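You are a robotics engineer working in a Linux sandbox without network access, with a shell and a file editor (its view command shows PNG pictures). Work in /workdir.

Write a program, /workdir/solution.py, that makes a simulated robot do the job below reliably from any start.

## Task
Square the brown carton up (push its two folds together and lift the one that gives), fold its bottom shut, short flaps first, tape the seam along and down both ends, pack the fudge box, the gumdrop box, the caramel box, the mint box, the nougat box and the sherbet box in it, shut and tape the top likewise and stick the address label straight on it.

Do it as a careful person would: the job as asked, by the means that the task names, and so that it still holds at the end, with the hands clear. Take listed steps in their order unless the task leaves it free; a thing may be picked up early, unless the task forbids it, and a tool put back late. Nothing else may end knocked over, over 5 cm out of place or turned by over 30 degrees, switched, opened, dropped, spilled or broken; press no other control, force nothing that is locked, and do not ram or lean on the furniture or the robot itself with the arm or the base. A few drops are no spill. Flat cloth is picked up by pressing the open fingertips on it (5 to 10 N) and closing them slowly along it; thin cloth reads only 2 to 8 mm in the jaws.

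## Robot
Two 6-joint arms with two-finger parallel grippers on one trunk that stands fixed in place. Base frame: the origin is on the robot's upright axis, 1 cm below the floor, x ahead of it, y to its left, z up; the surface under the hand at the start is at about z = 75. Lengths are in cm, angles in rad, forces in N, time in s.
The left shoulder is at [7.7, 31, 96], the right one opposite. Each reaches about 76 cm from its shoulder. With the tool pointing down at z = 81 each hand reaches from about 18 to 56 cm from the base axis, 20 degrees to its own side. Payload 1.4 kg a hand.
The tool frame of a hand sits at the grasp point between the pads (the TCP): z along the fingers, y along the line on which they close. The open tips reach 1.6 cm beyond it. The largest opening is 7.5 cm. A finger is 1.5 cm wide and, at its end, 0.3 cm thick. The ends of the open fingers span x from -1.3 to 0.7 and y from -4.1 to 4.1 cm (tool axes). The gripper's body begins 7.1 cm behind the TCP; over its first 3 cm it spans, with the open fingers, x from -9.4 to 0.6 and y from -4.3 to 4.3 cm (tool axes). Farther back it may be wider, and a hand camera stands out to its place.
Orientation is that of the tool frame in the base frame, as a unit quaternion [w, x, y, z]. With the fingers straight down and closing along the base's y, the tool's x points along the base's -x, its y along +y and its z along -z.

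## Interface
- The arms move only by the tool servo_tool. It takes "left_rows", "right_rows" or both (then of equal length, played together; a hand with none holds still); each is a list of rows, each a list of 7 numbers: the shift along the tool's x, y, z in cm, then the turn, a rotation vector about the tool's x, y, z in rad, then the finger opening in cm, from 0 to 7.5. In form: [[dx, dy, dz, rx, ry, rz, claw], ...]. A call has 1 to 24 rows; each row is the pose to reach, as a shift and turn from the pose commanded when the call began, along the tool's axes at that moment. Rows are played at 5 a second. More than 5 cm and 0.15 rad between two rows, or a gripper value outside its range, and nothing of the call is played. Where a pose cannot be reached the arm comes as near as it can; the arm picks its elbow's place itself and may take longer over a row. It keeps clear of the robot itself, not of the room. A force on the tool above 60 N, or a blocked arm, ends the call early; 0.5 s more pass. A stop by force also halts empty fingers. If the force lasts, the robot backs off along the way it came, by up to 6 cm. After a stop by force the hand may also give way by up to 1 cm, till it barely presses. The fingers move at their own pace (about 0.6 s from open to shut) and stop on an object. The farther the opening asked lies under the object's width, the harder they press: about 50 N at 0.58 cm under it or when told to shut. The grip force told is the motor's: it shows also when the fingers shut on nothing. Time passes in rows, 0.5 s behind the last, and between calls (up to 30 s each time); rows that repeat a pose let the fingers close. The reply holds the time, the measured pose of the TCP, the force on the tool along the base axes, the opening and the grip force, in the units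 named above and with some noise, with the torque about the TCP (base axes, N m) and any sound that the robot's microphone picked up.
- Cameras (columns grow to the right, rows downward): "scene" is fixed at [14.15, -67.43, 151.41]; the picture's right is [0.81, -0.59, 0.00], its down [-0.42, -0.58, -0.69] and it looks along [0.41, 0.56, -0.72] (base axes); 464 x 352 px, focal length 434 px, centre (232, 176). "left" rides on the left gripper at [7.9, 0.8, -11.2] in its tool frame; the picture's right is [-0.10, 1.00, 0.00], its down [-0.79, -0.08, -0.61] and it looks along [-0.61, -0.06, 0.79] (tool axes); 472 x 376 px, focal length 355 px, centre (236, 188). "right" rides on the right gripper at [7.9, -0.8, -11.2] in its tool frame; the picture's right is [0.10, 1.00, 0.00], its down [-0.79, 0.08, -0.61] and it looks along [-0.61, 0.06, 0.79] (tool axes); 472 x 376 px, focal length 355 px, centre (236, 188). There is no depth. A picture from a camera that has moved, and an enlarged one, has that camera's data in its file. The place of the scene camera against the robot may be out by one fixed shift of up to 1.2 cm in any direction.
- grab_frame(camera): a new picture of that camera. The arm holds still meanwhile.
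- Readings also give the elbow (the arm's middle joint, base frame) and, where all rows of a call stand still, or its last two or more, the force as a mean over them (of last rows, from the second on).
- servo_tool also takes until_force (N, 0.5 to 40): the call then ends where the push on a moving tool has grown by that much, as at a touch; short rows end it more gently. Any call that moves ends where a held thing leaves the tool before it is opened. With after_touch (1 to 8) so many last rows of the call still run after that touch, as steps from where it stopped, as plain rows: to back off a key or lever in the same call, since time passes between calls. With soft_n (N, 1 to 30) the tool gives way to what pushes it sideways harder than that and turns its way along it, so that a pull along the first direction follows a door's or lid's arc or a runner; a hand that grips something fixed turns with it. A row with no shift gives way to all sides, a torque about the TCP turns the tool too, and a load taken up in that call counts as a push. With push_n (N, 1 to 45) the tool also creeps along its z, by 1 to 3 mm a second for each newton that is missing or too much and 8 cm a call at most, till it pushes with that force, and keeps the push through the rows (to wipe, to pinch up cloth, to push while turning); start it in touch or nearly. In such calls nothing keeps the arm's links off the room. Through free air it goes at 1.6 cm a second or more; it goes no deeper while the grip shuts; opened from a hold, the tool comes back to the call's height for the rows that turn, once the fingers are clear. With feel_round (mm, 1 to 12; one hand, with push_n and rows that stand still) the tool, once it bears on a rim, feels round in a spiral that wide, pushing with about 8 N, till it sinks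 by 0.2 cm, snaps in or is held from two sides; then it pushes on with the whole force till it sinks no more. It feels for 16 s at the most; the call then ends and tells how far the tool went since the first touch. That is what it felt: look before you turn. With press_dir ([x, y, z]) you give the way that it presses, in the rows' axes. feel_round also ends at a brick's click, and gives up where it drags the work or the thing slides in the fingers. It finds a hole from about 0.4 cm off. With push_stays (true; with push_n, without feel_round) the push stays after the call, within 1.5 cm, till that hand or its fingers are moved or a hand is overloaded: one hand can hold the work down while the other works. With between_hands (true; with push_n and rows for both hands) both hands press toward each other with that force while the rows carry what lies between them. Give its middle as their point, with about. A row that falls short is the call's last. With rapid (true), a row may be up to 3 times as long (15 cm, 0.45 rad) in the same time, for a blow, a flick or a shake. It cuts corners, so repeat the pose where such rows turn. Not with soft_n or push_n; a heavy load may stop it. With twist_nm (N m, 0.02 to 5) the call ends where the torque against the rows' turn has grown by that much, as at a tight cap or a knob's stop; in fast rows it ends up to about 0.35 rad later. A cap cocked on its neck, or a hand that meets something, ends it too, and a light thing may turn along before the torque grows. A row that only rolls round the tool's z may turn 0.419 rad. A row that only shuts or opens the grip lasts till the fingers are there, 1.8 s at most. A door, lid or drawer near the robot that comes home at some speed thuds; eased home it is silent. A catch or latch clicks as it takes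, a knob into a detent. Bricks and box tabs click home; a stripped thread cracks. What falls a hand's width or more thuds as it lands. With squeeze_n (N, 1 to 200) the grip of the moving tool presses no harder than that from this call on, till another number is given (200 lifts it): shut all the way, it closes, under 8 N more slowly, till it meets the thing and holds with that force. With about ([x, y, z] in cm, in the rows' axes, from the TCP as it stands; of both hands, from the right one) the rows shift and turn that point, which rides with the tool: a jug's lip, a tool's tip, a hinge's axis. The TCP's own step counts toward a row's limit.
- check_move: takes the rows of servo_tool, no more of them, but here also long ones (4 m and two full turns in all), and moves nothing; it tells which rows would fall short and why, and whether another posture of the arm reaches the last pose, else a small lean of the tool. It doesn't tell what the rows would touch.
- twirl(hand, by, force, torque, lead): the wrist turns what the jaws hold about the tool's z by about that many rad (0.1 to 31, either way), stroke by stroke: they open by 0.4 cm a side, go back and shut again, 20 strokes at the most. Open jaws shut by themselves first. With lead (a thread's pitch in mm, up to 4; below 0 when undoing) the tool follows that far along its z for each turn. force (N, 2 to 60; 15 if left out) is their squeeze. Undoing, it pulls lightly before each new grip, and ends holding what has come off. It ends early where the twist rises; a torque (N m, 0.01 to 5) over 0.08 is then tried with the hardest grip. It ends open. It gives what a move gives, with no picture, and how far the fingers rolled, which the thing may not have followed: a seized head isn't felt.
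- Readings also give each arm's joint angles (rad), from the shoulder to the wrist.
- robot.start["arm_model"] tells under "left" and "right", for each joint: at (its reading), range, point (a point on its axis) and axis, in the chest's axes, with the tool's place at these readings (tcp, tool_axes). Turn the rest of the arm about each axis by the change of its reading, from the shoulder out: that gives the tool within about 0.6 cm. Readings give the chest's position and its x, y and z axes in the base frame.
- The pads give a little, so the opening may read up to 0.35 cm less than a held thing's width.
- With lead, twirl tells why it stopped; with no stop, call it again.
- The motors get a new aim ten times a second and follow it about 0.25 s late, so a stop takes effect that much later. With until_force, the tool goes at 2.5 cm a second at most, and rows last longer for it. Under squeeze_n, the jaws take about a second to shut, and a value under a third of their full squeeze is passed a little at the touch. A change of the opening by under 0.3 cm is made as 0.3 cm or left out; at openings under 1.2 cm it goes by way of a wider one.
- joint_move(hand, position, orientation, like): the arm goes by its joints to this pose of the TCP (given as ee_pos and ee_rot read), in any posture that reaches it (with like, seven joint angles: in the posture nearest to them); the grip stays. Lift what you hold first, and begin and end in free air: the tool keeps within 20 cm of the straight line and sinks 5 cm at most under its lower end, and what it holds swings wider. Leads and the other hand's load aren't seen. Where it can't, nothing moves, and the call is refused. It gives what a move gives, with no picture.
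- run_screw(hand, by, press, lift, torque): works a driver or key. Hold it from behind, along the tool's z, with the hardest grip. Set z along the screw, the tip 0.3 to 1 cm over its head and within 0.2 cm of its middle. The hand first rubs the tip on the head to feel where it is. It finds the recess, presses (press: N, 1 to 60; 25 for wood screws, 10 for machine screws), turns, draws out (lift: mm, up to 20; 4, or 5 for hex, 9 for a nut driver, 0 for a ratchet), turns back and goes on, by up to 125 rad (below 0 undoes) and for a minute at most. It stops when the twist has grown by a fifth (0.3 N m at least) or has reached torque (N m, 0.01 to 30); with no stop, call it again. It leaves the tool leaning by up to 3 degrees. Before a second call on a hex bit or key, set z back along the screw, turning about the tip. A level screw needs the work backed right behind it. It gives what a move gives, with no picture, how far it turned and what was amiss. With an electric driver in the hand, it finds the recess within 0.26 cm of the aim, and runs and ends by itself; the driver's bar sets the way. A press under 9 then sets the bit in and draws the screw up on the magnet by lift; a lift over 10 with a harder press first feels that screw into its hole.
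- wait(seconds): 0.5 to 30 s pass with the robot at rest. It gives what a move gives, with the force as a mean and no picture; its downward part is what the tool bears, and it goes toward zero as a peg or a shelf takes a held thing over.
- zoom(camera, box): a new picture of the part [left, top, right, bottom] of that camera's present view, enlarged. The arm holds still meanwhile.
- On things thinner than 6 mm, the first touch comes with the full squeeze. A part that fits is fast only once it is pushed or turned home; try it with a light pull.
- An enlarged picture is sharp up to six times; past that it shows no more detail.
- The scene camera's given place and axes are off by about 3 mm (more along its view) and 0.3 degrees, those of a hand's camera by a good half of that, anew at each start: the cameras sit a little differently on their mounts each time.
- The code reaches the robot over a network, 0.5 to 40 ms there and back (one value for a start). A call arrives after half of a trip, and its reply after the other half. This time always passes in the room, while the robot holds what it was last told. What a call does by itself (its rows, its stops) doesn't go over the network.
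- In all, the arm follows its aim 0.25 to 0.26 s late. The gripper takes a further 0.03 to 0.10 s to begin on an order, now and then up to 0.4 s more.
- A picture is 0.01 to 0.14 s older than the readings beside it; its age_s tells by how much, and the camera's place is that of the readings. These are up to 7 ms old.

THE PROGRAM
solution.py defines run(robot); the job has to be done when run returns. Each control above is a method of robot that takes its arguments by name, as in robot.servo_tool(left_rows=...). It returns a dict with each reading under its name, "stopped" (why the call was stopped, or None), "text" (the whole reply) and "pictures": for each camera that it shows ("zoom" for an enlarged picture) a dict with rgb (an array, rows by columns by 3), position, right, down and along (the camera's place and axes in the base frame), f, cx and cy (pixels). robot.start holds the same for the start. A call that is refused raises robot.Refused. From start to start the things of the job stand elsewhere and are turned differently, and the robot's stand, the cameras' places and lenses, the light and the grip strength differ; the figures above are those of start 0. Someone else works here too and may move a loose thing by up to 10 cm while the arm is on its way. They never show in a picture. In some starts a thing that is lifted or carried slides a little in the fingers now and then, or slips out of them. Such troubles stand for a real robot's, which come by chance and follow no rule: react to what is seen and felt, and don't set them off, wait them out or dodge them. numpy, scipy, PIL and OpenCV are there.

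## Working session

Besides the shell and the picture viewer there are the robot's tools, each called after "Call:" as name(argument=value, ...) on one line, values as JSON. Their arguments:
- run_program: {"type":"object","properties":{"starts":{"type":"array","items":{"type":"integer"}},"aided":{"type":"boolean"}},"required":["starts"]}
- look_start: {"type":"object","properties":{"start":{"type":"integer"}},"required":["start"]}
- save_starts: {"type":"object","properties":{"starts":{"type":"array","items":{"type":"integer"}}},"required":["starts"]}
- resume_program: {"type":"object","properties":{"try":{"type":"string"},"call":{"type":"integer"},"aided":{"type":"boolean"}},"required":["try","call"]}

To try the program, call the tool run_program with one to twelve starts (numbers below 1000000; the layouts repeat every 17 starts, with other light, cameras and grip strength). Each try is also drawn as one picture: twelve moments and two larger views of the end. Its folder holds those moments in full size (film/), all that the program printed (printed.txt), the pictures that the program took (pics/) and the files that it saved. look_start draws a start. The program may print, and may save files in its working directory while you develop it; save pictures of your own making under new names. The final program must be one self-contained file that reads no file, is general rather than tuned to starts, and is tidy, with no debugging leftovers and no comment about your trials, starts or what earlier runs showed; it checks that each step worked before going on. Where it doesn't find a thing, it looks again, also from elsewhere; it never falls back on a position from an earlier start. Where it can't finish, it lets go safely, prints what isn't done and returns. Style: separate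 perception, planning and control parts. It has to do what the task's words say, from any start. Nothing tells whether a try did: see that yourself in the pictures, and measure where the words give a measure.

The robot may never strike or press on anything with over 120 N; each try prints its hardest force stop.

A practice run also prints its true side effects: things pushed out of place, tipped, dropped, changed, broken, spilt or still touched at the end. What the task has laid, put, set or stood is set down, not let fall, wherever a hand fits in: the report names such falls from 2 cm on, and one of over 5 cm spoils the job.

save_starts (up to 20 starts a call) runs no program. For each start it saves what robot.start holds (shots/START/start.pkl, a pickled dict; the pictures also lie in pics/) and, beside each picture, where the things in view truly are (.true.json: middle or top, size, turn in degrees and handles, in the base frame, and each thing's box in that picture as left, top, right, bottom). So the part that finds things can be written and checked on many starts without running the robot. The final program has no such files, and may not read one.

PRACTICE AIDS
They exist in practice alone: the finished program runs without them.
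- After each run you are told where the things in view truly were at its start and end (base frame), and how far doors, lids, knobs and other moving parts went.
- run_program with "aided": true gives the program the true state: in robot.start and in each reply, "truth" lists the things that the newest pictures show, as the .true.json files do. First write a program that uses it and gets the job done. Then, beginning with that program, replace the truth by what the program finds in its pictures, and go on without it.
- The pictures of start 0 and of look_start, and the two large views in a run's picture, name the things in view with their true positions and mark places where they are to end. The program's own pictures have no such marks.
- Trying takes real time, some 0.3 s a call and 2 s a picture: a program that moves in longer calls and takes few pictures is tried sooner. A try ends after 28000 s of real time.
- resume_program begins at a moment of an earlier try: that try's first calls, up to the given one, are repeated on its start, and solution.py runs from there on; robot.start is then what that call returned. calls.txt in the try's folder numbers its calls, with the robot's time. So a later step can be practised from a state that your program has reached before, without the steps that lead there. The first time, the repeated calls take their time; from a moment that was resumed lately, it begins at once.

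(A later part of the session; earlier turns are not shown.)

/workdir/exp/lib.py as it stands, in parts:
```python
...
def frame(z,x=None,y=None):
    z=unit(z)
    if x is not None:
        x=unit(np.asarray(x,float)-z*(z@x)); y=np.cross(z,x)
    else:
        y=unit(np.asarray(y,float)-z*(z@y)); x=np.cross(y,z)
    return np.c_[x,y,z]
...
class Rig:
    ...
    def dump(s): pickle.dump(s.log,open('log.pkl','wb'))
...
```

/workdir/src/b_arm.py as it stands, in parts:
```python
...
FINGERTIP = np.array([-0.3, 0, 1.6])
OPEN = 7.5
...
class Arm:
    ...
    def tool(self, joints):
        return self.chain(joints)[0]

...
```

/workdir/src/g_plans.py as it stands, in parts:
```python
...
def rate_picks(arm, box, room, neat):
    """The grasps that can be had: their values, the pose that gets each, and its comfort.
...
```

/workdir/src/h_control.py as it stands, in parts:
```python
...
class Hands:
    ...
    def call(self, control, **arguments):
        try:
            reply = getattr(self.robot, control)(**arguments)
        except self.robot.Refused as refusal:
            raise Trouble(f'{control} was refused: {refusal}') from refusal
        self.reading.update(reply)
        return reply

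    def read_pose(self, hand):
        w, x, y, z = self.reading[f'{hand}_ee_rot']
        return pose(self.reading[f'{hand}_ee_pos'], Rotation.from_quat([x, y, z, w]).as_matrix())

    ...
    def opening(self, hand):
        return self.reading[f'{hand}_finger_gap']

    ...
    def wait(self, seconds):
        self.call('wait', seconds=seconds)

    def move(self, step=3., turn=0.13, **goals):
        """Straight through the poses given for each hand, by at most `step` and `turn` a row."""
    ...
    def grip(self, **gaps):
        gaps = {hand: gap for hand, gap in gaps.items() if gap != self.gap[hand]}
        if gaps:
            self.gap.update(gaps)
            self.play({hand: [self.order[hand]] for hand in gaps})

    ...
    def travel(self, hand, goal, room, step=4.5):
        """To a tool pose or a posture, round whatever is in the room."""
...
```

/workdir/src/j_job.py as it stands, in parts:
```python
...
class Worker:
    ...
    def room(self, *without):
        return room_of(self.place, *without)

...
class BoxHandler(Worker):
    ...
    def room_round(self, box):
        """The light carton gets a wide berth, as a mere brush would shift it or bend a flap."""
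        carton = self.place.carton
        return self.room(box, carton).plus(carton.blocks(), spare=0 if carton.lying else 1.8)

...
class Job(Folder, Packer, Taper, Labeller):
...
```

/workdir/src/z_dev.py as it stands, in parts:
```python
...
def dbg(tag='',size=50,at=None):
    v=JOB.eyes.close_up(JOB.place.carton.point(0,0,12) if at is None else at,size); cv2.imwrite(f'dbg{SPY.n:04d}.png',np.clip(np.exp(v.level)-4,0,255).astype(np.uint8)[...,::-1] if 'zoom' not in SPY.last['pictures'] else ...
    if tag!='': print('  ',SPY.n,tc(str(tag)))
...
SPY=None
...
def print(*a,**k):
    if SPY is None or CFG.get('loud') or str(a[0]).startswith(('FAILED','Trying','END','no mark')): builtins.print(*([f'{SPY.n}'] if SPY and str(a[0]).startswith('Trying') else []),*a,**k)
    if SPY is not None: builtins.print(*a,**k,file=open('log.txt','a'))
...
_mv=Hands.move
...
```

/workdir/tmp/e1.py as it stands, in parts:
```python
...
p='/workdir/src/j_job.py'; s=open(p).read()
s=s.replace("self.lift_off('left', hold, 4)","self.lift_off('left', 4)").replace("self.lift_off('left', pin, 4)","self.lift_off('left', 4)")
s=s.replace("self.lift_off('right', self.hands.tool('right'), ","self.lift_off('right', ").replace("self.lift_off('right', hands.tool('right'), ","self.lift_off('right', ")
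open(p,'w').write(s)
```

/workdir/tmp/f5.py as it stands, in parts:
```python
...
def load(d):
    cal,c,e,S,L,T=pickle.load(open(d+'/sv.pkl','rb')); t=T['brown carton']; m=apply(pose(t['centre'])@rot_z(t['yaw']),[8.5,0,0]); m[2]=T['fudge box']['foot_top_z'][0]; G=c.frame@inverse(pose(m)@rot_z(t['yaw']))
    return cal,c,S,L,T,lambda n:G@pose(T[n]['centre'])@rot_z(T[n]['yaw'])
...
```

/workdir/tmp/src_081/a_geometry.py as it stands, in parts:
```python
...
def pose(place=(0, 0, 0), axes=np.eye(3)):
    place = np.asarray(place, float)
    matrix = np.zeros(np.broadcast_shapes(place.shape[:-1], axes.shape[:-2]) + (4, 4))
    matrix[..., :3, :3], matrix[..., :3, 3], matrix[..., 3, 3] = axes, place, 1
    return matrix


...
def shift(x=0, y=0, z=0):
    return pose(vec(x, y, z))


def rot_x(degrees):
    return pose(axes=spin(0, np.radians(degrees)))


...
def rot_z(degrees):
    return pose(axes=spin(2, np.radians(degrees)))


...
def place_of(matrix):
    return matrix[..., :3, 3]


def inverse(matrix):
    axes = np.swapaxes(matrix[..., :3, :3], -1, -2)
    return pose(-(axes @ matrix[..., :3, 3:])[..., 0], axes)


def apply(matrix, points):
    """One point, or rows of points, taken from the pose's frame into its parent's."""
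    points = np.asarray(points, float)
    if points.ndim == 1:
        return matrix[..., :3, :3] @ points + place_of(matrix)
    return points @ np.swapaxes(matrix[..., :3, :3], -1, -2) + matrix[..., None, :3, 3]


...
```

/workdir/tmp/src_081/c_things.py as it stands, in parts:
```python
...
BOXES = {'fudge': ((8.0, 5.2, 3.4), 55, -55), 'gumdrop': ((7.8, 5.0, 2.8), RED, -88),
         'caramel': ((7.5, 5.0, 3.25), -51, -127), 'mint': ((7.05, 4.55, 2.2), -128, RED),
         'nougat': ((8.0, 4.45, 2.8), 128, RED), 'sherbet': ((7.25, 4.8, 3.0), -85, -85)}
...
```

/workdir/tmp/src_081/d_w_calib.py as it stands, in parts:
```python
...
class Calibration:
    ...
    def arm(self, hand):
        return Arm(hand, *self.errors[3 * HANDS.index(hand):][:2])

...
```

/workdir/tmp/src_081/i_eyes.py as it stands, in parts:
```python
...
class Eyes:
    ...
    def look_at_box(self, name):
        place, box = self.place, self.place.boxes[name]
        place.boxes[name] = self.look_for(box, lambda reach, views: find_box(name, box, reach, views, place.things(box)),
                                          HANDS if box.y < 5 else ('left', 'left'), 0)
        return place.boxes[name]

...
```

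```bash
cd /workdir && cat > tmp/x.py <<'EOF'
_steps=Job.steps
def _exp(s):
    hands=s.hands; k={42:0,34:1}.get(int(SPY.truth['fudge box']['centre'][0]),2); dice=np.random.default_rng(k)
    W=[0]; n=0; ev=[]
    def go(rows,tag,**k):
        t=hands.reading['clock']; r=hands.call('servo_tool',left_rows=rows,**k)
        if 'crack' in r['text']: ev.append(tag)
        if r['stopped']: hands.order['left']=hands.read_pose('left')
        return f"{r['clock']-t:.1f}:{r['left_finger_gap']-W[0]:.2f}/{r['left_finger_force']:.1f}"+('S' if r['stopped'] else '')+('CRACK' if 'crack' in r['text'] else '')
    def mv(p):
        with contextlib.suppress(Trouble): _mv(hands,left=p,step=1.2)
        r=hands.reading
        if 'crack' in r['text']: ev.append('move')
        return f"{r['left_finger_gap']-W[0]:.2f}/{r['left_finger_force']:.1f}"+('S' if r['stopped'] else '')
    G=lambda *g:[[0,0,0,0,0,0,float(x)] for x in g]
    for name in BOXES:
        w=W[0]=min(SPY.truth[name+' box']['size'][:2]); b=(.5,.7)[(k+n)%2]; out=[]; del ev[:]
        for i in range(12):
            if i%2==0:
                try:
                    box=s.eyes.look_at_box(name)
                    _,picks,comfort=rate_picks(hands.arm['left'],box,s.room_round(box),True); pick=picks[comfort.argmax()]
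                    hands.grip(left=OPEN); hands.travel('left',shift(z=5)@pick,s.room()); hands.move(left=shift(z=3.5)@pick)
                    pick=pose(place_of(shift(z=3.5)@pick-hands.tool('left')))@pick; hands.move(left=pick,step=1.2)
                except Exception as e: break
            g=w+.25+dice.uniform(0,.07); o=[go(G(w+1.3),'pre')]
            while g>w-.4:
                o.append(go(G(g+b,g),'close'))
                if hands.reading['left_finger_force']>=2.5 or ev: break
                g-=.07
            hands.gap['left']=g if g>w-.4 else g+.07
            o=f'{g-w:.2f}='+','.join(o[-3:])+'>'+mv(shift(z=4)@pick)
            if i%2==0: dbg('',20,box.place); t=SPY.truth[name+' box']; o+=f"[z{t['foot_top_z'][0]-s.place.table:.1f},t{t['tilt']}]"
            mv(pick); out.append(o); hands.gap['left']=OPEN; go(G(OPEN),'open')
            if i%2==1 or ev: mv(shift(z=6)@pick); mv(shift(z=6)@pick)
            if ev: break
        if out: n+=1; print('X',name,w,b,len(out),','.join(ev) or '-',*out)
Job.steps=lambda s:_steps(s)[:1]+[('exp',lambda:_exp(s))]
summary=lambda:None
EOF
./build tmp/x.py
```

```text
(no output)
```

Call:
run_program(starts=[1,3,12], aided=true)

```text
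start 1: the program ran to its end; ended at 947 s after 742 calls; force stops 0; side effects: parcel fudge broken; parcel mints broken; picture: runs/089_start1/film.png
truly, at the start (base frame, cm): brown carton middle [46.5, -4.1, 74.3], turned -95.0 degrees; fudge box middle [42.2, 34.6, 75.9], turned 44.0 degrees; brown carton inside top [42.1, -3.7, 83.0], turned -95.0 degrees; gumdrop box middle [64.3, 24.8, 75.6], turned 28.0 degrees; caramel box middle [53.7, 21.0, 75.8], turned -161.0 degrees; mint box middle [40.2, 19.8, 75.3], turned 95.0 degrees; nougat box middle [65.6, -2.1, 75.6], turned 171.0 degrees; sherbet box middle [74.4, 9.6, 75.7], turned -69.0 degrees; address label middle [61.4, -41.0, 81.7], turned -95.0 degrees; brown carton left bottom flap middle [37.8, 0.2, 75.0], turned to 0.0 degrees (shut 90.0, open 0.0); brown carton front bottom flap middle [37.2, -3.3, 74.3], turned to 0.0 degrees (shut 90.0, open 0.0); brown carton left wall middle [46.8, -0.6, 75.0], turned to 2.0 degrees (shut 90.0, open 0.0); red tape gun middle [44.2, -52.7, 77.0], turned 5.0 degrees; brown carton left top flap middle [55.8, -1.4, 75.0], turned to 0.0 degrees (shut 90.0, open 0.0); brown carton right bottom flap middle [35.8, -23.7, 74.6], turned to -0.0 degrees (shut 90.0, open 0.0); brown carton back bottom flap middle [35.7, -20.2, 75.3], turned to 0.0 degrees (shut 90.0, open 0.0)
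truly, at the end (base frame, cm): brown carton middle [46.5, -4.1, 74.3], turned -95.0 degrees; fudge box middle [45.6, 28.7, 75.9], turned 44.0 degrees; gumdrop box middle [62.4, 25.5, 75.6], turned 41.0 degrees; caramel box middle [52.1, 21.4, 75.8], turned -158.0 degrees; mint box middle [39.5, 20.2, 75.3], turned 95.0 degrees; nougat box middle [65.6, -2.1, 75.6], turned 171.0 degrees; sherbet box middle [74.4, 9.6, 75.7], turned -69.0 degrees; brown carton left top flap middle [55.8, -1.4, 75.0], turned to 0.0 degrees (shut 90.0, open 0.0); brown carton front top flap middle [55.8, -4.9, 74.3], turned to 0.0 degrees (shut 90.0, open 0.0); brown carton left wall middle [46.8, -0.6, 75.0], turned to 2.0 degrees (shut 90.0, open 0.0); brown carton left bottom flap middle [37.8, 0.2, 75.0], turned to 0.0 degrees (shut 90.0, open 0.0); brown carton front bottom flap middle [37.2, -3.3, 74.3], turned to 0.0 degrees (shut 90.0, open 0.0); leaflet middle [88.8, -6.2, 87.4], turned -95.0 degrees; brown carton back top flap middle [54.4, -21.8, 75.3], turned to 0.0 degrees (shut 90.0, open 0.0); brown carton back bottom flap middle [35.7, -20.2, 75.3], turned to 0.0 degrees (shut 90.0, open 0.0)
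truly, parts that move: brown carton left bottom flap turns from 90 (shut) to 0 (open) degrees: 0 at the start, 0 to 0 on the way, 0 at the end; brown carton front bottom flap turns from 90 (shut) to 0 (open) degrees: 0 at the start, 0 to 0 on the way, 0 at the end; brown carton left wall turns from 90 (shut) to 0 (open) degrees: 2 at the start, 2 to 2 on the way, 2 at the end; brown carton left top flap turns from 90 (shut) to 0 (open) degrees: 0 at the start, 0 to 0 on the way, 0 at the end; brown carton right bottom flap turns from 90 (shut) to 0 (open) degrees: -0 at the start, -0 to -0 on the way, -0 at the end; brown carton back bottom flap turns from 90 (shut) to 0 (open) degrees: 0 at the start, 0 to 0 on the way, 0 at the end; brown carton right wall turns from 90 (shut) to 0 (open) degrees: 2 at the start, 2 to 2 on the way, 2 at the end; brown carton back wall turns from 90 (shut) to 0 (open) degrees: 178 at the start, 178 to 178 on the way, 178 at the end

start 3: the program ran to its end; ended at 1350 s after 1046 calls; force stops 0; side effects: parcel fudge broken; parcel gumdrops broken; parcel nougat broken; picture: runs/089_start3/film.png
truly, at the start (base frame, cm): brown carton middle [49.7, 18.0, 75.0], turned -86.0 degrees; fudge box middle [40.7, 34.8, 76.5], turned 86.0 degrees; brown carton inside top [45.2, 17.6, 83.7], turned -86.0 degrees; gumdrop box middle [27.9, 14.9, 76.2], turned -171.0 degrees; caramel box middle [46.1, 46.8, 76.4], turned -153.0 degrees; mint box middle [56.2, 37.7, 75.9], turned 46.0 degrees; nougat box middle [30.0, 36.3, 76.2], turned -84.0 degrees; sherbet box middle [57.1, 48.2, 76.3], turned -173.0 degrees; address label middle [69.7, -22.1, 82.3], turned -104.0 degrees; brown carton back bottom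 flap middle [41.6, 0.3, 76.0], turned to 0.0 degrees (shut 90.0, open 0.0); brown carton right bottom flap middle [42.2, -3.1, 75.3], turned to -0.0 degrees (shut 90.0, open 0.0); brown carton front bottom flap middle [40.3, 17.3, 75.0], turned to 0.0 degrees (shut 90.0, open 0.0); brown carton left bottom flap middle [40.4, 20.8, 75.7], turned to 0.0 degrees (shut 90.0, open 0.0); brown carton back wall middle [50.9, 1.0, 76.0], turned to 178.0 degrees (shut 90.0, open 0.0); brown carton left wall middle [49.4, 21.5, 75.7], turned to 2.0 degrees (shut 90.0, open 0.0); brown carton back top flap middle [60.3, 1.7, 76.0], turned to 0.0 degrees (shut 90.0, open 0.0)
truly, at the end (base frame, cm): brown carton middle [49.7, 18.0, 75.0], turned -86.0 degrees; fudge box middle [40.6, 33.6, 76.5], turned 93.0 degrees; brown carton inside top [45.2, 17.6, 83.7], turned -86.0 degrees; gumdrop box middle [27.6, 14.8, 76.2], turned -171.0 degrees; caramel box middle [46.9, 46.8, 76.4], turned -152.0 degrees; mint box middle [63.1, 38.4, 75.9], turned 46.0 degrees; nougat box middle [31.6, 36.8, 76.2], turned -84.0 degrees; sherbet box middle [57.6, 47.5, 76.3], turned 176.0 degrees; brown carton left top flap middle [58.4, 22.1, 75.7], turned to 0.0 degrees (shut 90.0, open 0.0); brown carton left wall middle [49.4, 21.5, 75.7], turned to 2.0 degrees (shut 90.0, open 0.0); brown carton front top flap middle [59.0, 18.7, 75.0], turned to 0.0 degrees (shut 90.0, open 0.0); brown carton left bottom flap middle [40.4, 20.8, 75.7], turned to 0.0 degrees (shut 90.0, open 0.0); brown carton front bottom flap middle [40.3, 17.3, 75.0], turned to 0.0 degrees (shut 90.0, open 0.0); leaflet middle [79.2, 10.6, 88.1], turned -85.0 degrees
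truly, parts that move: brown carton back bottom flap turns from 90 (shut) to 0 (open) degrees: 0 at the start, 0 to 0 on the way, 0 at the end; brown carton right bottom flap turns from 90 (shut) to 0 (open) degrees: -0 at the start, -0 to -0 on the way, -0 at the end; brown carton front bottom flap turns from 90 (shut) to 0 (open) degrees: 0 at the start, 0 to 0 on the way, 0 at the end; brown carton left bottom flap turns from 90 (shut) to 0 (open) degrees: 0 at the start, 0 to 0 on the way, 0 at the end; brown carton back wall turns from 90 (shut) to 0 (open) degrees: 178 at the start, 178 to 178 on the way, 178 at the end; brown carton left wall turns from 90 (shut) to 0 (open) degrees: 2 at the start, 2 to 2 on the way, 2 at the end; brown carton back top flap turns from 90 (shut) to 0 (open) degrees: 0 at the start, 0 to 0 on the way, 0 at the end; brown carton left top flap turns from 90 (shut) to 0 (open) degrees: 0 at the start, 0 to 0 on the way, 0 at the end

start 12: the program ran to its end; ended at 1046 s after 856 calls; force stops 0; side effects: parcel fudge broken; parcel gumdrops broken; parcel nougat broken; picture: runs/089_start12/film.png
truly, at the start (base frame, cm): brown carton middle [34.1, -14.7, 74.4], turned -96.0 degrees; fudge box middle [34.0, 10.4, 75.9], turned 105.0 degrees; brown carton inside top [29.7, -14.2, 83.1], turned -96.0 degrees; gumdrop box middle [49.0, 21.6, 75.6], turned -122.0 degrees; caramel box middle [59.3, -8.4, 75.8], turned -159.0 degrees; mint box middle [60.1, 9.9, 75.3], turned -52.0 degrees; nougat box middle [27.5, 20.9, 75.6], turned 156.0 degrees; sherbet box middle [51.2, 4.9, 75.7], turned 179.0 degrees; address label middle [48.0, -51.9, 81.7], turned -96.0 degrees; brown carton left wall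 middle [34.5, -11.2, 75.1], turned to 2.0 degrees (shut 90.0, open 0.0); brown carton back wall middle [32.2, -31.5, 75.4], turned to 178.0 degrees (shut 90.0, open 0.0); brown carton front top flap middle [43.5, -15.7, 74.4], turned to 0.0 degrees (shut 90.0, open 0.0); brown carton front bottom flap middle [24.8, -13.6, 74.4], turned to 0.0 degrees (shut 90.0, open 0.0); brown carton left top flap middle [43.5, -12.2, 75.1], turned to 0.0 degrees (shut 90.0, open 0.0); brown carton left bottom flap middle [25.6, -10.2, 75.1], turned to 0.0 degrees (shut 90.0, open 0.0); brown carton back top flap middle [41.5, -32.6, 75.4], turned to 0.0 degrees (shut 90.0, open 0.0)
truly, at the end (base frame, cm): brown carton middle [33.2, -14.8, 74.4], turned -93.0 degrees; fudge box middle [33.5, 10.8, 75.9], turned 106.0 degrees; brown carton inside top [28.7, -14.6, 83.1], turned -93.0 degrees; gumdrop box middle [48.3, 21.8, 75.6], turned -122.0 degrees; caramel box middle [51.6, -5.5, 75.8], turned -157.0 degrees; mint box middle [58.9, 9.1, 75.3], turned -68.0 degrees; nougat box middle [27.5, 20.8, 75.6], turned 155.0 degrees; sherbet box middle [50.5, 6.5, 75.7], turned 179.0 degrees; brown carton left top flap middle [42.3, -11.7, 75.0], turned to 0.3 degrees (shut 90.0, open 0.0); brown carton front top flap middle [42.6, -15.2, 74.4], turned to -0.0 degrees (shut 90.0, open 0.0); brown carton left wall middle [33.4, -11.3, 75.1], turned to 2.0 degrees (shut 90.0, open 0.0); brown carton left bottom flap middle [24.4, -10.8, 75.1], turned to 0.0 degrees (shut 90.0, open 0.0); brown carton back top flap middle [41.7, -32.2, 75.4], turned to 0.0 degrees (shut 90.0, open 0.0); brown carton front bottom flap middle [23.8, -14.3, 74.4], turned to 0.0 degrees (shut 90.0, open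 0.0); leaflet middle [76.4, -17.9, 87.5], turned -96.0 degrees; brown carton back wall middle [32.4, -31.7, 75.4], turned to 178.0 degrees (shut 90.0, open 0.0)
truly, parts that move: brown carton left wall turns from 90 (shut) to 0 (open) degrees: 2 at the start, 2 to 2 on the way, 2 at the end; brown carton back wall turns from 90 (shut) to 0 (open) degrees: 178 at the start, 178 to 178 on the way, 178 at the end; brown carton front top flap turns from 90 (shut) to 0 (open) degrees: 0 at the start, 0 to 0 on the way, -0 at the end; brown carton front bottom flap turns from 90 (shut) to 0 (open) degrees: 0 at the start, 0 to 0 on the way, 0 at the end; brown carton left top flap turns from 90 (shut) to 0 (open) degrees: 0 at the start, 0 to 0.4 on the way, 0.3 at the end; brown carton left bottom flap turns from 90 (shut) to 0 (open) degrees: 0 at the start, 0 to 0 on the way, 0 at the end; brown carton back top flap turns from 90 (shut) to 0 (open) degrees: 0 at the start, 0 to 0 on the way, 0 at the end; brown carton back bottom flap turns from 90 (shut) to 0 (open) degrees: 0 at the start, 0 to 0 on the way, 0 at the end
```

```bash
cd /workdir; for s in 1 3 12; do grep ^X runs/089_start$s/log.txt | awk -v s=$s '{printf "s%s %s %s %s n=%s %s |", s,$2,$3,$4,$5,$6; for(i=7;i<NF;i++) {x=$i; sub(/.*:/,"",x); sub(/^[^\/]*\//,"",x); sub(/>[^\/]*\//,">",x); printf " %s",x}; print " "$NF}'; done
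```

```text
s1 fudge 5.4 0.5 n=10 close | 3.3>3.3[z2.4,t2] 2.8>3.3 0.1>0.0[z0.0,t0] 0.0>0.1 3.3>2.6[z2.3,t2] 2.5>2.2 3.4>2.9[z2.3,t2] 3.1>4.0 7.4>6.9[z2.2,t2] -0.10=1.3:0.00/0.0,1.8:0.00/0.1,1.8:-0.16/0.0CRACK>-0.12/0.1
s1 gumdrop 5.2 0.7 n=12 - | 4.0>2.7[z0.5,t3] 3.1>2.7 2.8>2.4[z0.9,t2] 3.3>2.9 3.3>2.3[z0.7,t3] 4.3>4.8 3.2>2.6[z0.7,t3] 10.8>10.7 3.4>3.8[z0.4,t3] 2.6S>2.7 12.3>12.1[z0.9,t3] -0.09=1.7:0.04/0.1,1.3:-0.03/1.0,1.4:-0.07/3.2>-0.07/3.7
s1 caramel 5.2 0.5 n=12 - | 2.7>2.5[z1.6,t2] 4.3>4.2 2.9>2.3[z1.7,t2] 4.6>4.9 3.8>3.2[z1.6,t3] 2.6>1.9 2.9>2.7[z1.8,t2] 2.7>3.1 4.3>4.2[z1.8,t2] 2.5S>2.6S 3.1>2.7[z1.7,t2] -0.12=0.9:0.01/0.3,0.9:0.01/0.1,1.2:-0.15/13.0S>-0.15/12.8
s1 mint 4.7 0.7 n=7 close | 3.4>3.1[z2.8,t2] 2.7>2.3 4.6>4.7[z2.9,t1] 11.1>11.1 12.1>11.4[z2.7,t2] 10.1>10.1 -0.13=1.1:-0.03/0.1,0.9:-0.03/0.1,1.9:-0.79/19.6SCRACK>-0.18/0.0[z0.0,t0]
s3 fudge 5.1 0.5 n=12 close | 3.1>3.0[z2.4,t2] 3.3>3.1 4.2>4.0[z2.7,t2] 3.5>3.7 5.5>5.6[z2.4,t2] 3.6>3.2 5.0>5.4[z2.6,t2] 2.8>2.7 3.0>3.5[z2.7,t2] 6.2>5.6 6.1>6.2[z2.5,t2] -0.16=1.1:-0.05/1.0,5.9:-0.05/0.8,1.9:-0.20/0.0CRACK>-0.20/0.2
s3 gumdrop 4.9 0.7 n=1 close | -0.21=5.7:-0.03/0.8,1.3:-0.09/2.1,1.5:-0.20/0.1SCRACK>-0.20/0.1[z-0.2,t0]
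s3 caramel 4.9 0.5 n=12 - | 2.7>2.0[z1.9,t2] 4.0>3.7 3.2>2.8[z1.8,t2] 2.5>3.0 3.3>3.3S[z1.0,t1] 2.7>2.3 2.9>3.5[z1.8,t3] 3.3>3.5 3.6>3.2[z1.9,t2] 8.1>7.5 3.6>3.3[z1.9,t3] -0.08=1.2:0.06/0.0,1.4:0.00/2.0,0.9:-0.03/3.0>-0.03/1.8
s3 mint 4.4 0.7 n=12 - | 3.2>2.8[z1.6,t3] 3.1>3.7 7.5>7.2[z1.6,t2] 4.0>3.8 0.0>0.1[z-0.2,t0] 0.1>0.1 3.6S>3.3[z0.8,t2] 4.2>3.6 2.8>3.0[z0.8,t2] 2.5>1.9 3.8>3.1[z1.1,t3] -0.20=1.3:-0.05/0.1,1.4:-0.11/2.3,1.1:-0.14/3.6>-0.14/3.6
s3 nougat 4.3 0.5 n=9 close | 4.7>4.6[z2.8,t1] 2.7>3.5 3.0>3.0[z2.8,t1] 2.9>3.1 2.5>2.6[z2.6,t1] 2.5>2.3 2.8>2.9[z2.6,t1] 5.3>5.6 -0.15=1.3:-0.01/0.1,1.4:-0.09/0.8,2.9:-0.18/0.0CRACK>-0.18/0.0[z-0.2,t0]
s3 sherbet 4.7 0.7 n=12 - | 5.2>4.6[z1.0,t2] 2.6>0.0S 3.5>3.8[z0.8,t3] 2.7>2.6 4.4>3.6[z1.2,t1] 3.4>3.2 3.7S>3.3[z1.3,t3] 3.4>3.1 7.5S>7.7[z1.5,t2] 2.9>2.5 2.6>2.9[z1.2,t2] -0.19=1.1:-0.06/0.4,1.3:-0.12/1.2,1.4:-0.18/3.8>-0.18/2.7
s12 fudge 5.2 0.7 n=4 close | 7.7S>7.9[z2.1,t2] 3.0>2.6 2.8>2.8[z1.3,t3] -0.03=0.9:0.09/0.2,1.3:0.02/0.4,2.1:-0.02/0.0CRACK>-0.02/0.3
s12 gumdrop 5.0 0.5 n=7 close | 10.1S>10.5[z1.3,t3] 2.6>2.5 3.1>3.1S[z-0.2,t0] 3.2>3.3 2.8>3.0[z1.5,t2] 4.3>3.8 -0.05=1.3:0.07/0.0,1.5:0.07/0.1,1.9:-0.12/0.1CRACK>-0.12/0.0[z-0.2,t0]
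s12 caramel 5.0 0.7 n=12 - | 3.6>0.3S[z-0.2,t0] 10.3S>9.6 0.0>0.0[z-0.2,t0] 0.1>0.2 3.0>1.4[z-0.2,t2] 11.1S>10.8 3.5>1.4[z-0.2,t2] 3.6>3.6 2.6>1.8S[z-0.2,t3] 3.7>3.5 3.7>0.1S[z-0.2,t0] -0.07=0.9:0.11/0.2,1.3:0.03/1.4,2.0:-0.08/10.5S>-0.08/9.9
s12 mint 4.5 0.5 n=12 - | 8.8>7.8[z0.2,t9] 2.8>2.0S 2.9>0.1S[z-0.2,t0] 2.6>1.9 3.7>3.3[z0.0,t3] 10.7>11.5 9.7>9.6[z0.1,t4] 3.9>4.0 9.0>8.7[z-0.1,t4] 3.4>2.9 3.0>3.1S[z0.2,t3] -0.06=1.3:0.09/0.1,1.3:0.01/1.3,1.4:-0.02/3.4>-0.02/3.6
s12 nougat 4.4 0.7 n=3 close | 6.8>6.4[z2.4,t1] 3.2>2.9 -0.06=1.2:0.04/0.5,0.9:0.04/1.0,1.5:-0.11/0.1CRACK>-0.11/0.1[z-0.2,t0]
s12 sherbet 4.8 0.5 n=12 - | 3.5>3.4[z0.5,t3] 2.6>2.2S 3.9>2.3[z-0.2,t9] 9.6>9.4 10.4>11.0[z0.4,t4] 4.2>3.2 2.6>2.2[z-0.2,t5] 3.0>2.7 3.2>2.9[z0.5,t3] 4.6>4.5 3.0>2.3S[z0.2,t3] -0.04=1.1:0.12/0.4,1.6:0.01/0.9,0.9:-0.03/3.5>-0.03/2.9
```

```bash
cd /workdir
cat > tmp/x.py <<'EOF'
_steps=Job.steps
def _exp(s):
    hands=s.hands; dice=np.random.default_rng(0); out=[]
    box=s.eyes.look_at_box('fudge'); w=4.8
    _,picks,comfort=rate_picks(hands.arm['left'],box,s.room_round(box),True); pick=shift(z=.3)@picks[comfort.argmax()]
    hands.grip(left=OPEN); hands.travel('left',shift(z=5)@pick,s.room()); hands.move(left=shift(z=3.5)@pick)
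    pick=pose(place_of(shift(z=3.5)@pick-hands.tool('left')))@pick; hands.move(left=pick,step=1.2)
    def go(tag,g,rows,**k):
        t=hands.reading['clock']; r=hands.call('servo_tool',left_rows=rows,**{'squeeze_n':200,**k})
        out.append((tag,g-w,r['clock']-t,r['left_finger_gap']-w,r['left_finger_force'],bool(r['stopped'])))
        if r['stopped']:
            hands.order['left']=hands.read_pose('left'); hands.gap['left']=w+1
            with contextlib.suppress(Trouble): _mv(hands,left=pick)
    G=lambda *g:[[0,0,0,0,0,0,float(x)] for x in g]
    M=lambda d,*g:[[0,0,-d*((len(g)-1-i)%2),0,0,0,float(x)] for i,x in enumerate(g)]
    go('pre',0,G(0),squeeze_n=20); go('pre',w+1,G(w+1))
    for i in range(70):
        for v in range(7):
            g=w+dice.uniform(-.05,.2); b=g+.65
            if v==0: go('two',g,G(b,g))
            if v==1: go('mov',g,M(.15,b,b,g,g,g,g))
            if v==2: go('two4',g,G(b,g),squeeze_n=4)
            if v==3: go('rep',g,G(b,b,g,g,g,g))
            if v==4: go('mov2',g,M(.15,b,g))
            if v==5: go('both',g,G(b,g),right_rows=[[0,0,-.5,0,0,0,7.5],[0,0,0,0,0,0,7.5]])
            if v==6: go('rapid',g,M(.15,b,b,g,g),rapid=True)
    pickle.dump(out,open('out.pkl','wb'))
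    hands.gap['left']=0; hands.grip(left=OPEN); hands.move(left=shift(z=5)@pick)
Job.steps=lambda s:_steps(s)[:1]+[('exp',lambda:_exp(s))]
summary=lambda:None
EOF
cat > tmp/q7.py <<'EOF'
import pickle,sys,numpy as np
o=pickle.load(open(f'runs/{sys.argv[1]}/out.pkl','rb'))
for tag in dict.fromkeys(x[0] for x in o):
    a=np.array([x[1:] for x in o if x[0]==tag],float)
    if tag=='pre': continue
    cmd=a[:,2]-a[:,3]/86-a[:,0]
    t=np.round(a[:,1],1)
    print(tag,len(a),'stops',int(a[:,4].sum()),'cmd-asked',np.percentile(cmd,[0,5,25,50,75,95,100]).round(2),'Fmax',a[:,3].max(),'t',' '.join(f'{v}x{c}' for v,c in zip(*np.unique(t,return_counts=True))))
    print('    deep:',*[f'{x[0]:.2f}:{x[1]:.1f}s:{x[2]:.2f}/{x[3]:.0f}'+'S'*int(x[4]) for x in a[cmd<-.12]])
EOF
./build tmp/x.py
```

```text
(no output)
```

Call:
run_program(starts=[6], aided=true)

```text
start 6: the program ran to its end; ended at 883 s after 565 calls; force stops 0; side effects: none; picture: runs/090_start6/film.png
truly, at the start (base frame, cm): brown carton middle [45.2, -4.4, 74.2], turned -111.0 degrees; fudge box middle [27.3, 17.7, 75.6], turned -115.0 degrees; brown carton inside top [41.0, -2.8, 82.8], turned -111.0 degrees; gumdrop box middle [29.5, 27.8, 75.3], turned -112.0 degrees; caramel box middle [41.0, 22.1, 75.5], turned -98.0 degrees; mint box middle [63.0, 19.7, 75.0], turned -176.0 degrees; nougat box middle [50.8, 17.8, 75.3], turned -84.0 degrees; sherbet box middle [41.2, 35.2, 75.4], turned 2.0 degrees; address label middle [64.1, -36.0, 81.5], turned -113.0 degrees; brown carton back bottom flap middle [30.4, -16.9, 75.1], turned to 0.0 degrees (shut 90.0, open 0.0); brown carton right bottom flap middle [29.5, -20.4, 74.5], turned to -0.0 degrees (shut 90.0, open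 0.0); brown carton back wall middle [39.2, -20.3, 75.1], turned to 178.0 degrees (shut 90.0, open 0.0); brown carton front bottom flap middle [36.4, -1.0, 74.2], turned to 0.0 degrees (shut 90.0, open 0.0); brown carton left bottom flap middle [38.0, 2.1, 74.8], turned to 0.0 degrees (shut 90.0, open 0.0); brown carton right wall middle [37.9, -23.6, 74.5], turned to 2.0 degrees (shut 90.0, open 0.0); brown carton left wall middle [46.4, -1.1, 74.8], turned to 2.0 degrees (shut 90.0, open 0.0)
truly, at the end (base frame, cm): fudge box middle [27.4, 17.8, 75.6], turned -114.0 degrees; brown carton inside top [41.0, -2.8, 82.8], turned -111.0 degrees; gumdrop box middle [29.5, 27.8, 75.3], turned -112.0 degrees; caramel box middle [41.0, 22.1, 75.5], turned -98.0 degrees; mint box middle [63.0, 19.7, 75.0], turned -176.0 degrees; nougat box middle [50.8, 17.8, 75.3], turned -84.0 degrees; sherbet box middle [41.2, 35.2, 75.4], turned 2.0 degrees; address label middle [64.1, -36.0, 81.5], turned -113.0 degrees; brown carton left bottom flap middle [38.0, 2.1, 74.8], turned to 0.0 degrees (shut 90.0, open 0.0); brown carton front bottom flap middle [36.4, -1.0, 74.2], turned to 0.0 degrees (shut 90.0, open 0.0); brown carton left wall middle [46.4, -1.1, 74.8], turned to 2.0 degrees (shut 90.0, open 0.0); brown carton back bottom flap middle [30.4, -16.9, 75.1], turned to 0.0 degrees (shut 90.0, open 0.0); brown carton left top flap middle [54.8, -4.3, 74.8], turned to 0.0 degrees (shut 90.0, open 0.0); brown carton front top flap middle [54.0, -7.7, 74.2], turned to 0.0 degrees (shut 90.0, open 0.0); brown carton right bottom flap middle [29.5, -20.4, 74.5], turned to -0.0 degrees (shut 90.0, open 0.0); brown carton back wall middle [39.2, -20.3, 75.1], turned to 178.0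 degrees (shut 90.0, open 0.0)
truly, parts that move: brown carton back bottom flap turns from 90 (shut) to 0 (open) degrees: 0 at the start, 0 to 0 on the way, 0 at the end; brown carton right bottom flap turns from 90 (shut) to 0 (open) degrees: -0 at the start, -0 to -0 on the way, -0 at the end; brown carton back wall turns from 90 (shut) to 0 (open) degrees: 178 at the start, 178 to 178 on the way, 178 at the end; brown carton front bottom flap turns from 90 (shut) to 0 (open) degrees: 0 at the start, 0 to 0 on the way, 0 at the end; brown carton left bottom flap turns from 90 (shut) to 0 (open) degrees: 0 at the start, 0 to 0 on the way, 0 at the end; brown carton right wall turns from 90 (shut) to 0 (open) degrees: 2 at the start, 2 to 2 on the way, 2 at the end; brown carton left wall turns from 90 (shut) to 0 (open) degrees: 2 at the start, 2 to 2 on the way, 2 at the end; brown carton left top flap turns from 90 (shut) to 0 (open) degrees: 0 at the start, 0 to 0 on the way, 0 at the end
```

```bash
cd /workdir; python tmp/q7.py $(ls runs | tail -1)
```

```text
two 70 stops 0 cmd-asked [-0.16 -0.05 -0.02  0.02  0.04  0.05  0.05] Fmax 12.1 t 0.9x9 1.1x17 1.2x2 1.3x28 1.4x7 1.5x2 1.6x1 5.9x4
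    deep: -0.03:1.6s:-0.05/12
mov 70 stops 0 cmd-asked [-0.67 -0.05 -0.02 -0.01  0.02  0.05  0.05] Fmax 41.4 t 1.7x52 1.8x18
    deep: -0.01:1.7s:-0.19/41 -0.05:1.8s:-0.05/12 -0.05:1.8s:-0.05/13
two4 70 stops 0 cmd-asked [-0.16 -0.11  0.01  0.04  0.07  0.09  0.1 ] Fmax 12.7 t 0.9x5 1.1x11 1.2x1 1.3x32 1.4x18 1.5x3
    deep: -0.04:1.1s:-0.03/12 -0.03:1.3s:-0.05/12 -0.04:0.9s:-0.05/13 -0.03:1.3s:-0.05/11
rep 70 stops 1 cmd-asked [-0.67 -0.06 -0.03  0.01  0.03  0.05  0.06] Fmax 45.3 t 1.4x1 1.7x12 1.9x14 2.0x1 2.1x29 2.2x7 2.3x2 2.4x1 6.7x1 6.8x2
    deep: -0.05:1.4s:-0.19/45S -0.05:2.3s:-0.07/12 -0.05:2.3s:-0.07/12
mov2 70 stops 0 cmd-asked [-0.16 -0.05 -0.02 -0.01  0.02  0.04  0.06] Fmax 11.5 t 0.9x20 1.0x1 1.4x31 1.5x18
    deep: -0.03:1.4s:-0.05/12
both 70 stops 0 cmd-asked [-0.16 -0.05 -0.02 -0.01  0.02  0.04  0.05] Fmax 12.1 t 0.9x12 1.4x39 1.5x19
    deep: -0.03:1.5s:-0.05/12 -0.03:1.4s:-0.05/12
rapid 70 stops 0 cmd-asked [-0.15 -0.05 -0.03 -0.    0.02  0.04  0.06] Fmax 12.2 t 1.3x48 1.4x19 1.8x3
    deep: -0.04:1.3s:-0.05/12 -0.03:1.4s:-0.05/11 -0.04:1.3s:-0.05/12
```

```bash
cd /workdir && python - <<'EOF'
import pickle,numpy as np
o=pickle.load(open('runs/090_start6/out.pkl','rb'))
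print(o[:2])
rows=[(x,o[i-1]) for i,x in enumerate(o) if i>1 and x[1]<0.015]
rows.sort(key=lambda r:r[0][1])
print(' | '.join(f"{x[1]:.3f} {x[0]} {x[2]:.1f}s {x[3]:.2f}/{x[4]:.0f}"+('S' if x[5] else '')+(f' (prev {p[1]:.2f})' if x[4]>9 else '') for x,p in rows))
a=np.array([x[1:] for x in o[2:]],float)
for lo in np.arange(.015,.2,.02):
    m=(a[:,0]>=lo)&(a[:,0]<lo+.02); print(round(lo,3),dict(zip(*[v.tolist() for v in np.unique(a[m,2].round(2),return_counts=True)])),a[m,3].max())
EOF
```

```text
[('pre', -4.8, 2.700000000000017, -0.0699999999999994, 16.5, False), ('pre', 1.0, 0.8999999999999773, 1.0200000000000005, 0.0, False)]
-0.050 rep 2.3s -0.07/12 (prev 0.05) | -0.049 mov2 0.9s 0.00/4 | -0.049 mov2 1.4s -0.01/4 | -0.048 two 1.1s 0.00/2 | -0.048 rep 2.3s -0.07/12 (prev 0.16) | -0.047 mov2 1.4s -0.01/4 | -0.046 mov 1.8s -0.05/12 (prev 0.19) | -0.046 mov 1.8s -0.05/13 (prev 0.13) | -0.046 rep 1.4s -0.19/45S (prev -0.04) | -0.046 mov 1.7s -0.01/4 | -0.044 mov2 1.4s -0.01/4 | -0.043 rapid 1.3s 0.00/3 | -0.043 rapid 1.3s -0.01/4 | -0.042 rapid 1.3s -0.05/12 (prev 0.16) | -0.040 mov 1.7s 0.00/3 | -0.040 rep 1.9s -0.01/4 | -0.040 two4 0.9s -0.05/13 (prev 0.06) | -0.040 two4 1.1s -0.03/12 (prev 0.02) | -0.039 rapid 1.3s -0.01/4 | -0.038 rapid 1.3s -0.05/12 (prev 0.17) | -0.037 rep 2.1s 0.00/4 | -0.035 mov2 1.5s -0.01/4 | -0.035 both 1.4s -0.01/4 | -0.034 two4 1.3s -0.05/12 (prev 0.05) | -0.034 rep 2.1s 0.02/2 | -0.033 both 1.5s -0.01/4 | -0.033 two 1.2s 0.02/1 | -0.033 both 0.9s 0.00/2 | -0.032 rapid 1.3s 0.00/3 | -0.032 mov2 0.9s 0.00/3 | -0.032 two 1.6s -0.05/12 (prev 0.01) | -0.032 both 1.5s -0.05/12 (prev -0.02) | -0.032 two4 1.3s -0.03/5 | -0.032 mov2 1.4s 0.00/3 | -0.031 two4 1.3s -0.05/11 (prev 0.00) | -0.030 both 1.4s 0.00/3 | -0.029 both 1.4s -0.05/12 (prev 0.13)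 | -0.029 rapid 1.3s 0.00/3 | -0.028 mov 1.7s -0.01/4 | -0.028 both 0.9s -0.01/3 | -0.028 both 1.5s -0.01/4 | -0.028 mov2 1.0s 0.00/3 | -0.028 mov2 1.4s -0.05/12 (prev 0.08) | -0.027 rapid 1.4s -0.05/11 (prev -0.00) | -0.027 rep 1.9s -0.01/4 | -0.027 two4 1.1s 0.04/0 | -0.026 rep 1.7s 0.02/1 | -0.024 rapid 1.8s -0.01/3 | -0.023 both 1.5s -0.01/4 | -0.023 mov 1.7s -0.01/3 | -0.022 mov 1.7s -0.01/3 | -0.021 mov2 1.5s -0.01/4 | -0.021 both 1.4s 0.00/3 | -0.019 two4 1.3s 0.02/1 | -0.019 two 1.1s 0.03/2 | -0.019 two4 1.4s 0.03/0 | -0.018 rep 6.7s 0.02/0 | -0.018 two 0.9s 0.00/2 | -0.018 mov2 1.4s 0.02/1 | -0.016 mov2 1.5s 0.00/3 | -0.016 mov2 1.4s 0.00/3 | -0.015 rapid 1.3s 0.00/4 | -0.015 two 5.9s 0.02/0 | -0.014 rep 1.7s 0.00/4 | -0.013 both 1.5s 0.00/3 | -0.012 rapid 1.3s 0.03/0 | -0.012 mov 1.7s 0.03/0 | -0.011 mov 1.7s 0.00/2 | -0.009 both 0.9s 0.00/2 | -0.009 both 1.5s 0.02/0 | -0.009 rep 2.1s 0.02/1 | -0.009 rep 2.1s 0.00/2 | -0.008 rep 1.7s 0.03/1 | -0.007 rep 1.7s 0.02/1 | -0.007 two4 1.4s -0.01/4 | -0.007 two4 1.4s 0.02/1 | -0.006 mov2 1.5s 0.03/0 | -0.006 mov 1.7s -0.19/41 (prev 0.13) | -0.006 two 5.9s 0.02/1 | -0.005 rep 6.8s 0.02/0 | -0.004 both 1.4s -0.01/4 | -0.004 two4 1.4s -0.01/3 | -0.003 both 0.9s 0.03/1 | -0.002 rep 6.8s 0.03/0 | -0.002 rep 1.7s 0.02/1 | -0.002 mov2 0.9s 0.03/0 | -0.002 mov2 1.5s 0.04/0 | -0.001 rep 2.1s 0.04/0 | -0.001 mov 1.7s 0.02/0 | -0.001 two 5.9s 0.03/0 | -0.001 two 5.9s 0.03/0 | -0.001 both 0.9s 0.02/1 | -0.000 two 1.3s 0.04/0 | -0.000 both 1.4s 0.02/2 | -0.000 two4 1.4s 0.03/0 | -0.000 rep 2.4s 0.00/3 | 0.001 mov 1.8s 0.02/1 | 0.004 mov 1.7s 0.02/1 | 0.006 two4 1.3s 0.02/0 | 0.006 mov2 0.9s 0.02/1 | 0.006 mov 1.7s 0.03/0 | 0.007 mov 1.8s 0.02/2 | 0.007 mov2 0.9s 0.04/0 | 0.007 mov2 1.5s 0.02/0 | 0.008 two4 1.4s 0.03/0 | 0.008 mov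 1.7s 0.02/2 | 0.008 rep 2.1s 0.02/1 | 0.010 two4 1.3s 0.03/0 | 0.010 two4 1.1s 0.02/1 | 0.010 rapid 1.3s 0.02/0 | 0.012 rep 2.1s 0.02/2 | 0.012 rapid 1.3s 0.02/2 | 0.014 rapid 1.3s 0.02/2 | 0.015 two 1.1s 0.06/0 | 0.015 both 0.9s 0.02/2
0.015 {0.02: 10, 0.03: 7, 0.04: 8, 0.1: 1, 0.11: 2} 1.5
0.035 {0.02: 8, 0.03: 7, 0.04: 7, 0.06: 1, 0.07: 2, 0.09: 7, 0.1: 5, 0.13: 2, 0.14: 1} 1.1
0.055 {0.03: 4, 0.04: 7, 0.06: 2, 0.09: 9, 0.1: 10, 0.11: 3, 0.13: 1} 0.5
0.075 {0.03: 4, 0.04: 5, 0.06: 1, 0.07: 3, 0.09: 3, 0.1: 6, 0.11: 12, 0.13: 7, 0.14: 4} 0.5
0.095 {0.03: 1, 0.04: 1, 0.07: 1, 0.09: 10, 0.1: 5, 0.11: 4, 0.13: 6, 0.14: 7, 0.16: 2, 0.18: 1} 0.2
0.115 {0.09: 7, 0.1: 5, 0.11: 14, 0.13: 7, 0.14: 5, 0.16: 3, 0.2: 2, 0.21: 1, 0.23: 1} 0.2
0.135 {0.09: 3, 0.1: 6, 0.11: 9, 0.13: 5, 0.14: 1, 0.16: 2, 0.18: 5, 0.2: 3, 0.21: 2, 0.23: 3} 0.2
0.155 {0.11: 6, 0.13: 7, 0.14: 3, 0.16: 2, 0.18: 3, 0.2: 15, 0.21: 2, 0.23: 8, 0.24: 1} 0.2
0.175 {0.1: 1, 0.11: 1, 0.13: 1, 0.14: 4, 0.16: 3, 0.17: 1, 0.18: 10, 0.2: 4, 0.21: 4, 0.23: 13, 0.3: 1} 0.2
0.195 {0.16: 1, 0.18: 2, 0.2: 1, 0.21: 1, 0.23: 7, 0.24: 2} 0.1
```

```bash
cd /workdir
cat > tmp/x.py <<'EOF'
_steps=Job.steps
def _exp(s):
    hands=s.hands; W=[0]; ev=[]
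    def go(rows,tag,**k):
        t=hands.reading['clock']; r=hands.call('servo_tool',left_rows=rows,**k)
        if 'crack' in r['text']: ev.append(tag)
        if r['stopped']: hands.order['left']=hands.read_pose('left')
        return f"{r['clock']-t:.1f}:{r['left_finger_gap']-W[0]:.2f}/{r['left_finger_force']:.0f}"+('S' if r['stopped'] else '')+('CRACK' if 'crack' in r['text'] else '')
    def mv(p):
        with contextlib.suppress(Trouble): _mv(hands,left=p,step=1.2)
        if 'crack' in hands.reading['text']: ev.append('move')
    G=lambda *g:[[0,0,0,0,0,0,float(x)] for x in g]
    for name,(skew,roll) in dict(fudge=(15,0),mint=(0,12),caramel=(15,0),gumdrop=(0,12),nougat=(15,0),sherbet=(0,12)).items():
        w=W[0]=min(SPY.truth[name+' box']['size'][:2]); out=[]; del ev[:]
        for i in range(28):
            if i%4==0:
                try:
                    box=s.eyes.look_at_box(name)
                    _,picks,comfort=rate_picks(hands.arm['left'],box,s.room_round(box),True); pick=picks[comfort.argmax()]
                    hands.grip(left=OPEN); hands.travel('left',shift(z=5)@pick,s.room()); hands.move(left=shift(z=3.5)@pick)
                    pick=pose(place_of(shift(z=3.5)@pick-hands.tool('left')))@pick; hands.move(left=pick,step=1.2)
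                except Exception as e: break
            F=pose(apply(pick,FINGERTIP),box.frame[:3,:3]); sg=(-1)**i
            mv(shift(z=.07*roll)@F@rot_z(skew*((i+1)%2))@rot_x(sg*roll)@inverse(F)@pick)
            o=go(G(0),'close',squeeze_n=5); hands.wait(2); o+=f">{hands.opening('left')-w:.2f}"; out.append(o)
            if 'crack' in hands.reading['text']: ev.append('wait')
            go(G(OPEN),'open',squeeze_n=200)
            if i%4==3 or ev: mv(shift(z=6)@pick); mv(shift(z=6)@pick)
            if ev: break
        if out: print('X',name,w,f'{skew}/{roll}',len(out),','.join(ev) or '-',*out)
Job.steps=lambda s:_steps(s)[:1]+[('exp',lambda:_exp(s))]
summary=lambda:None
EOF
./build tmp/x.py
```

```text
(no output)
```

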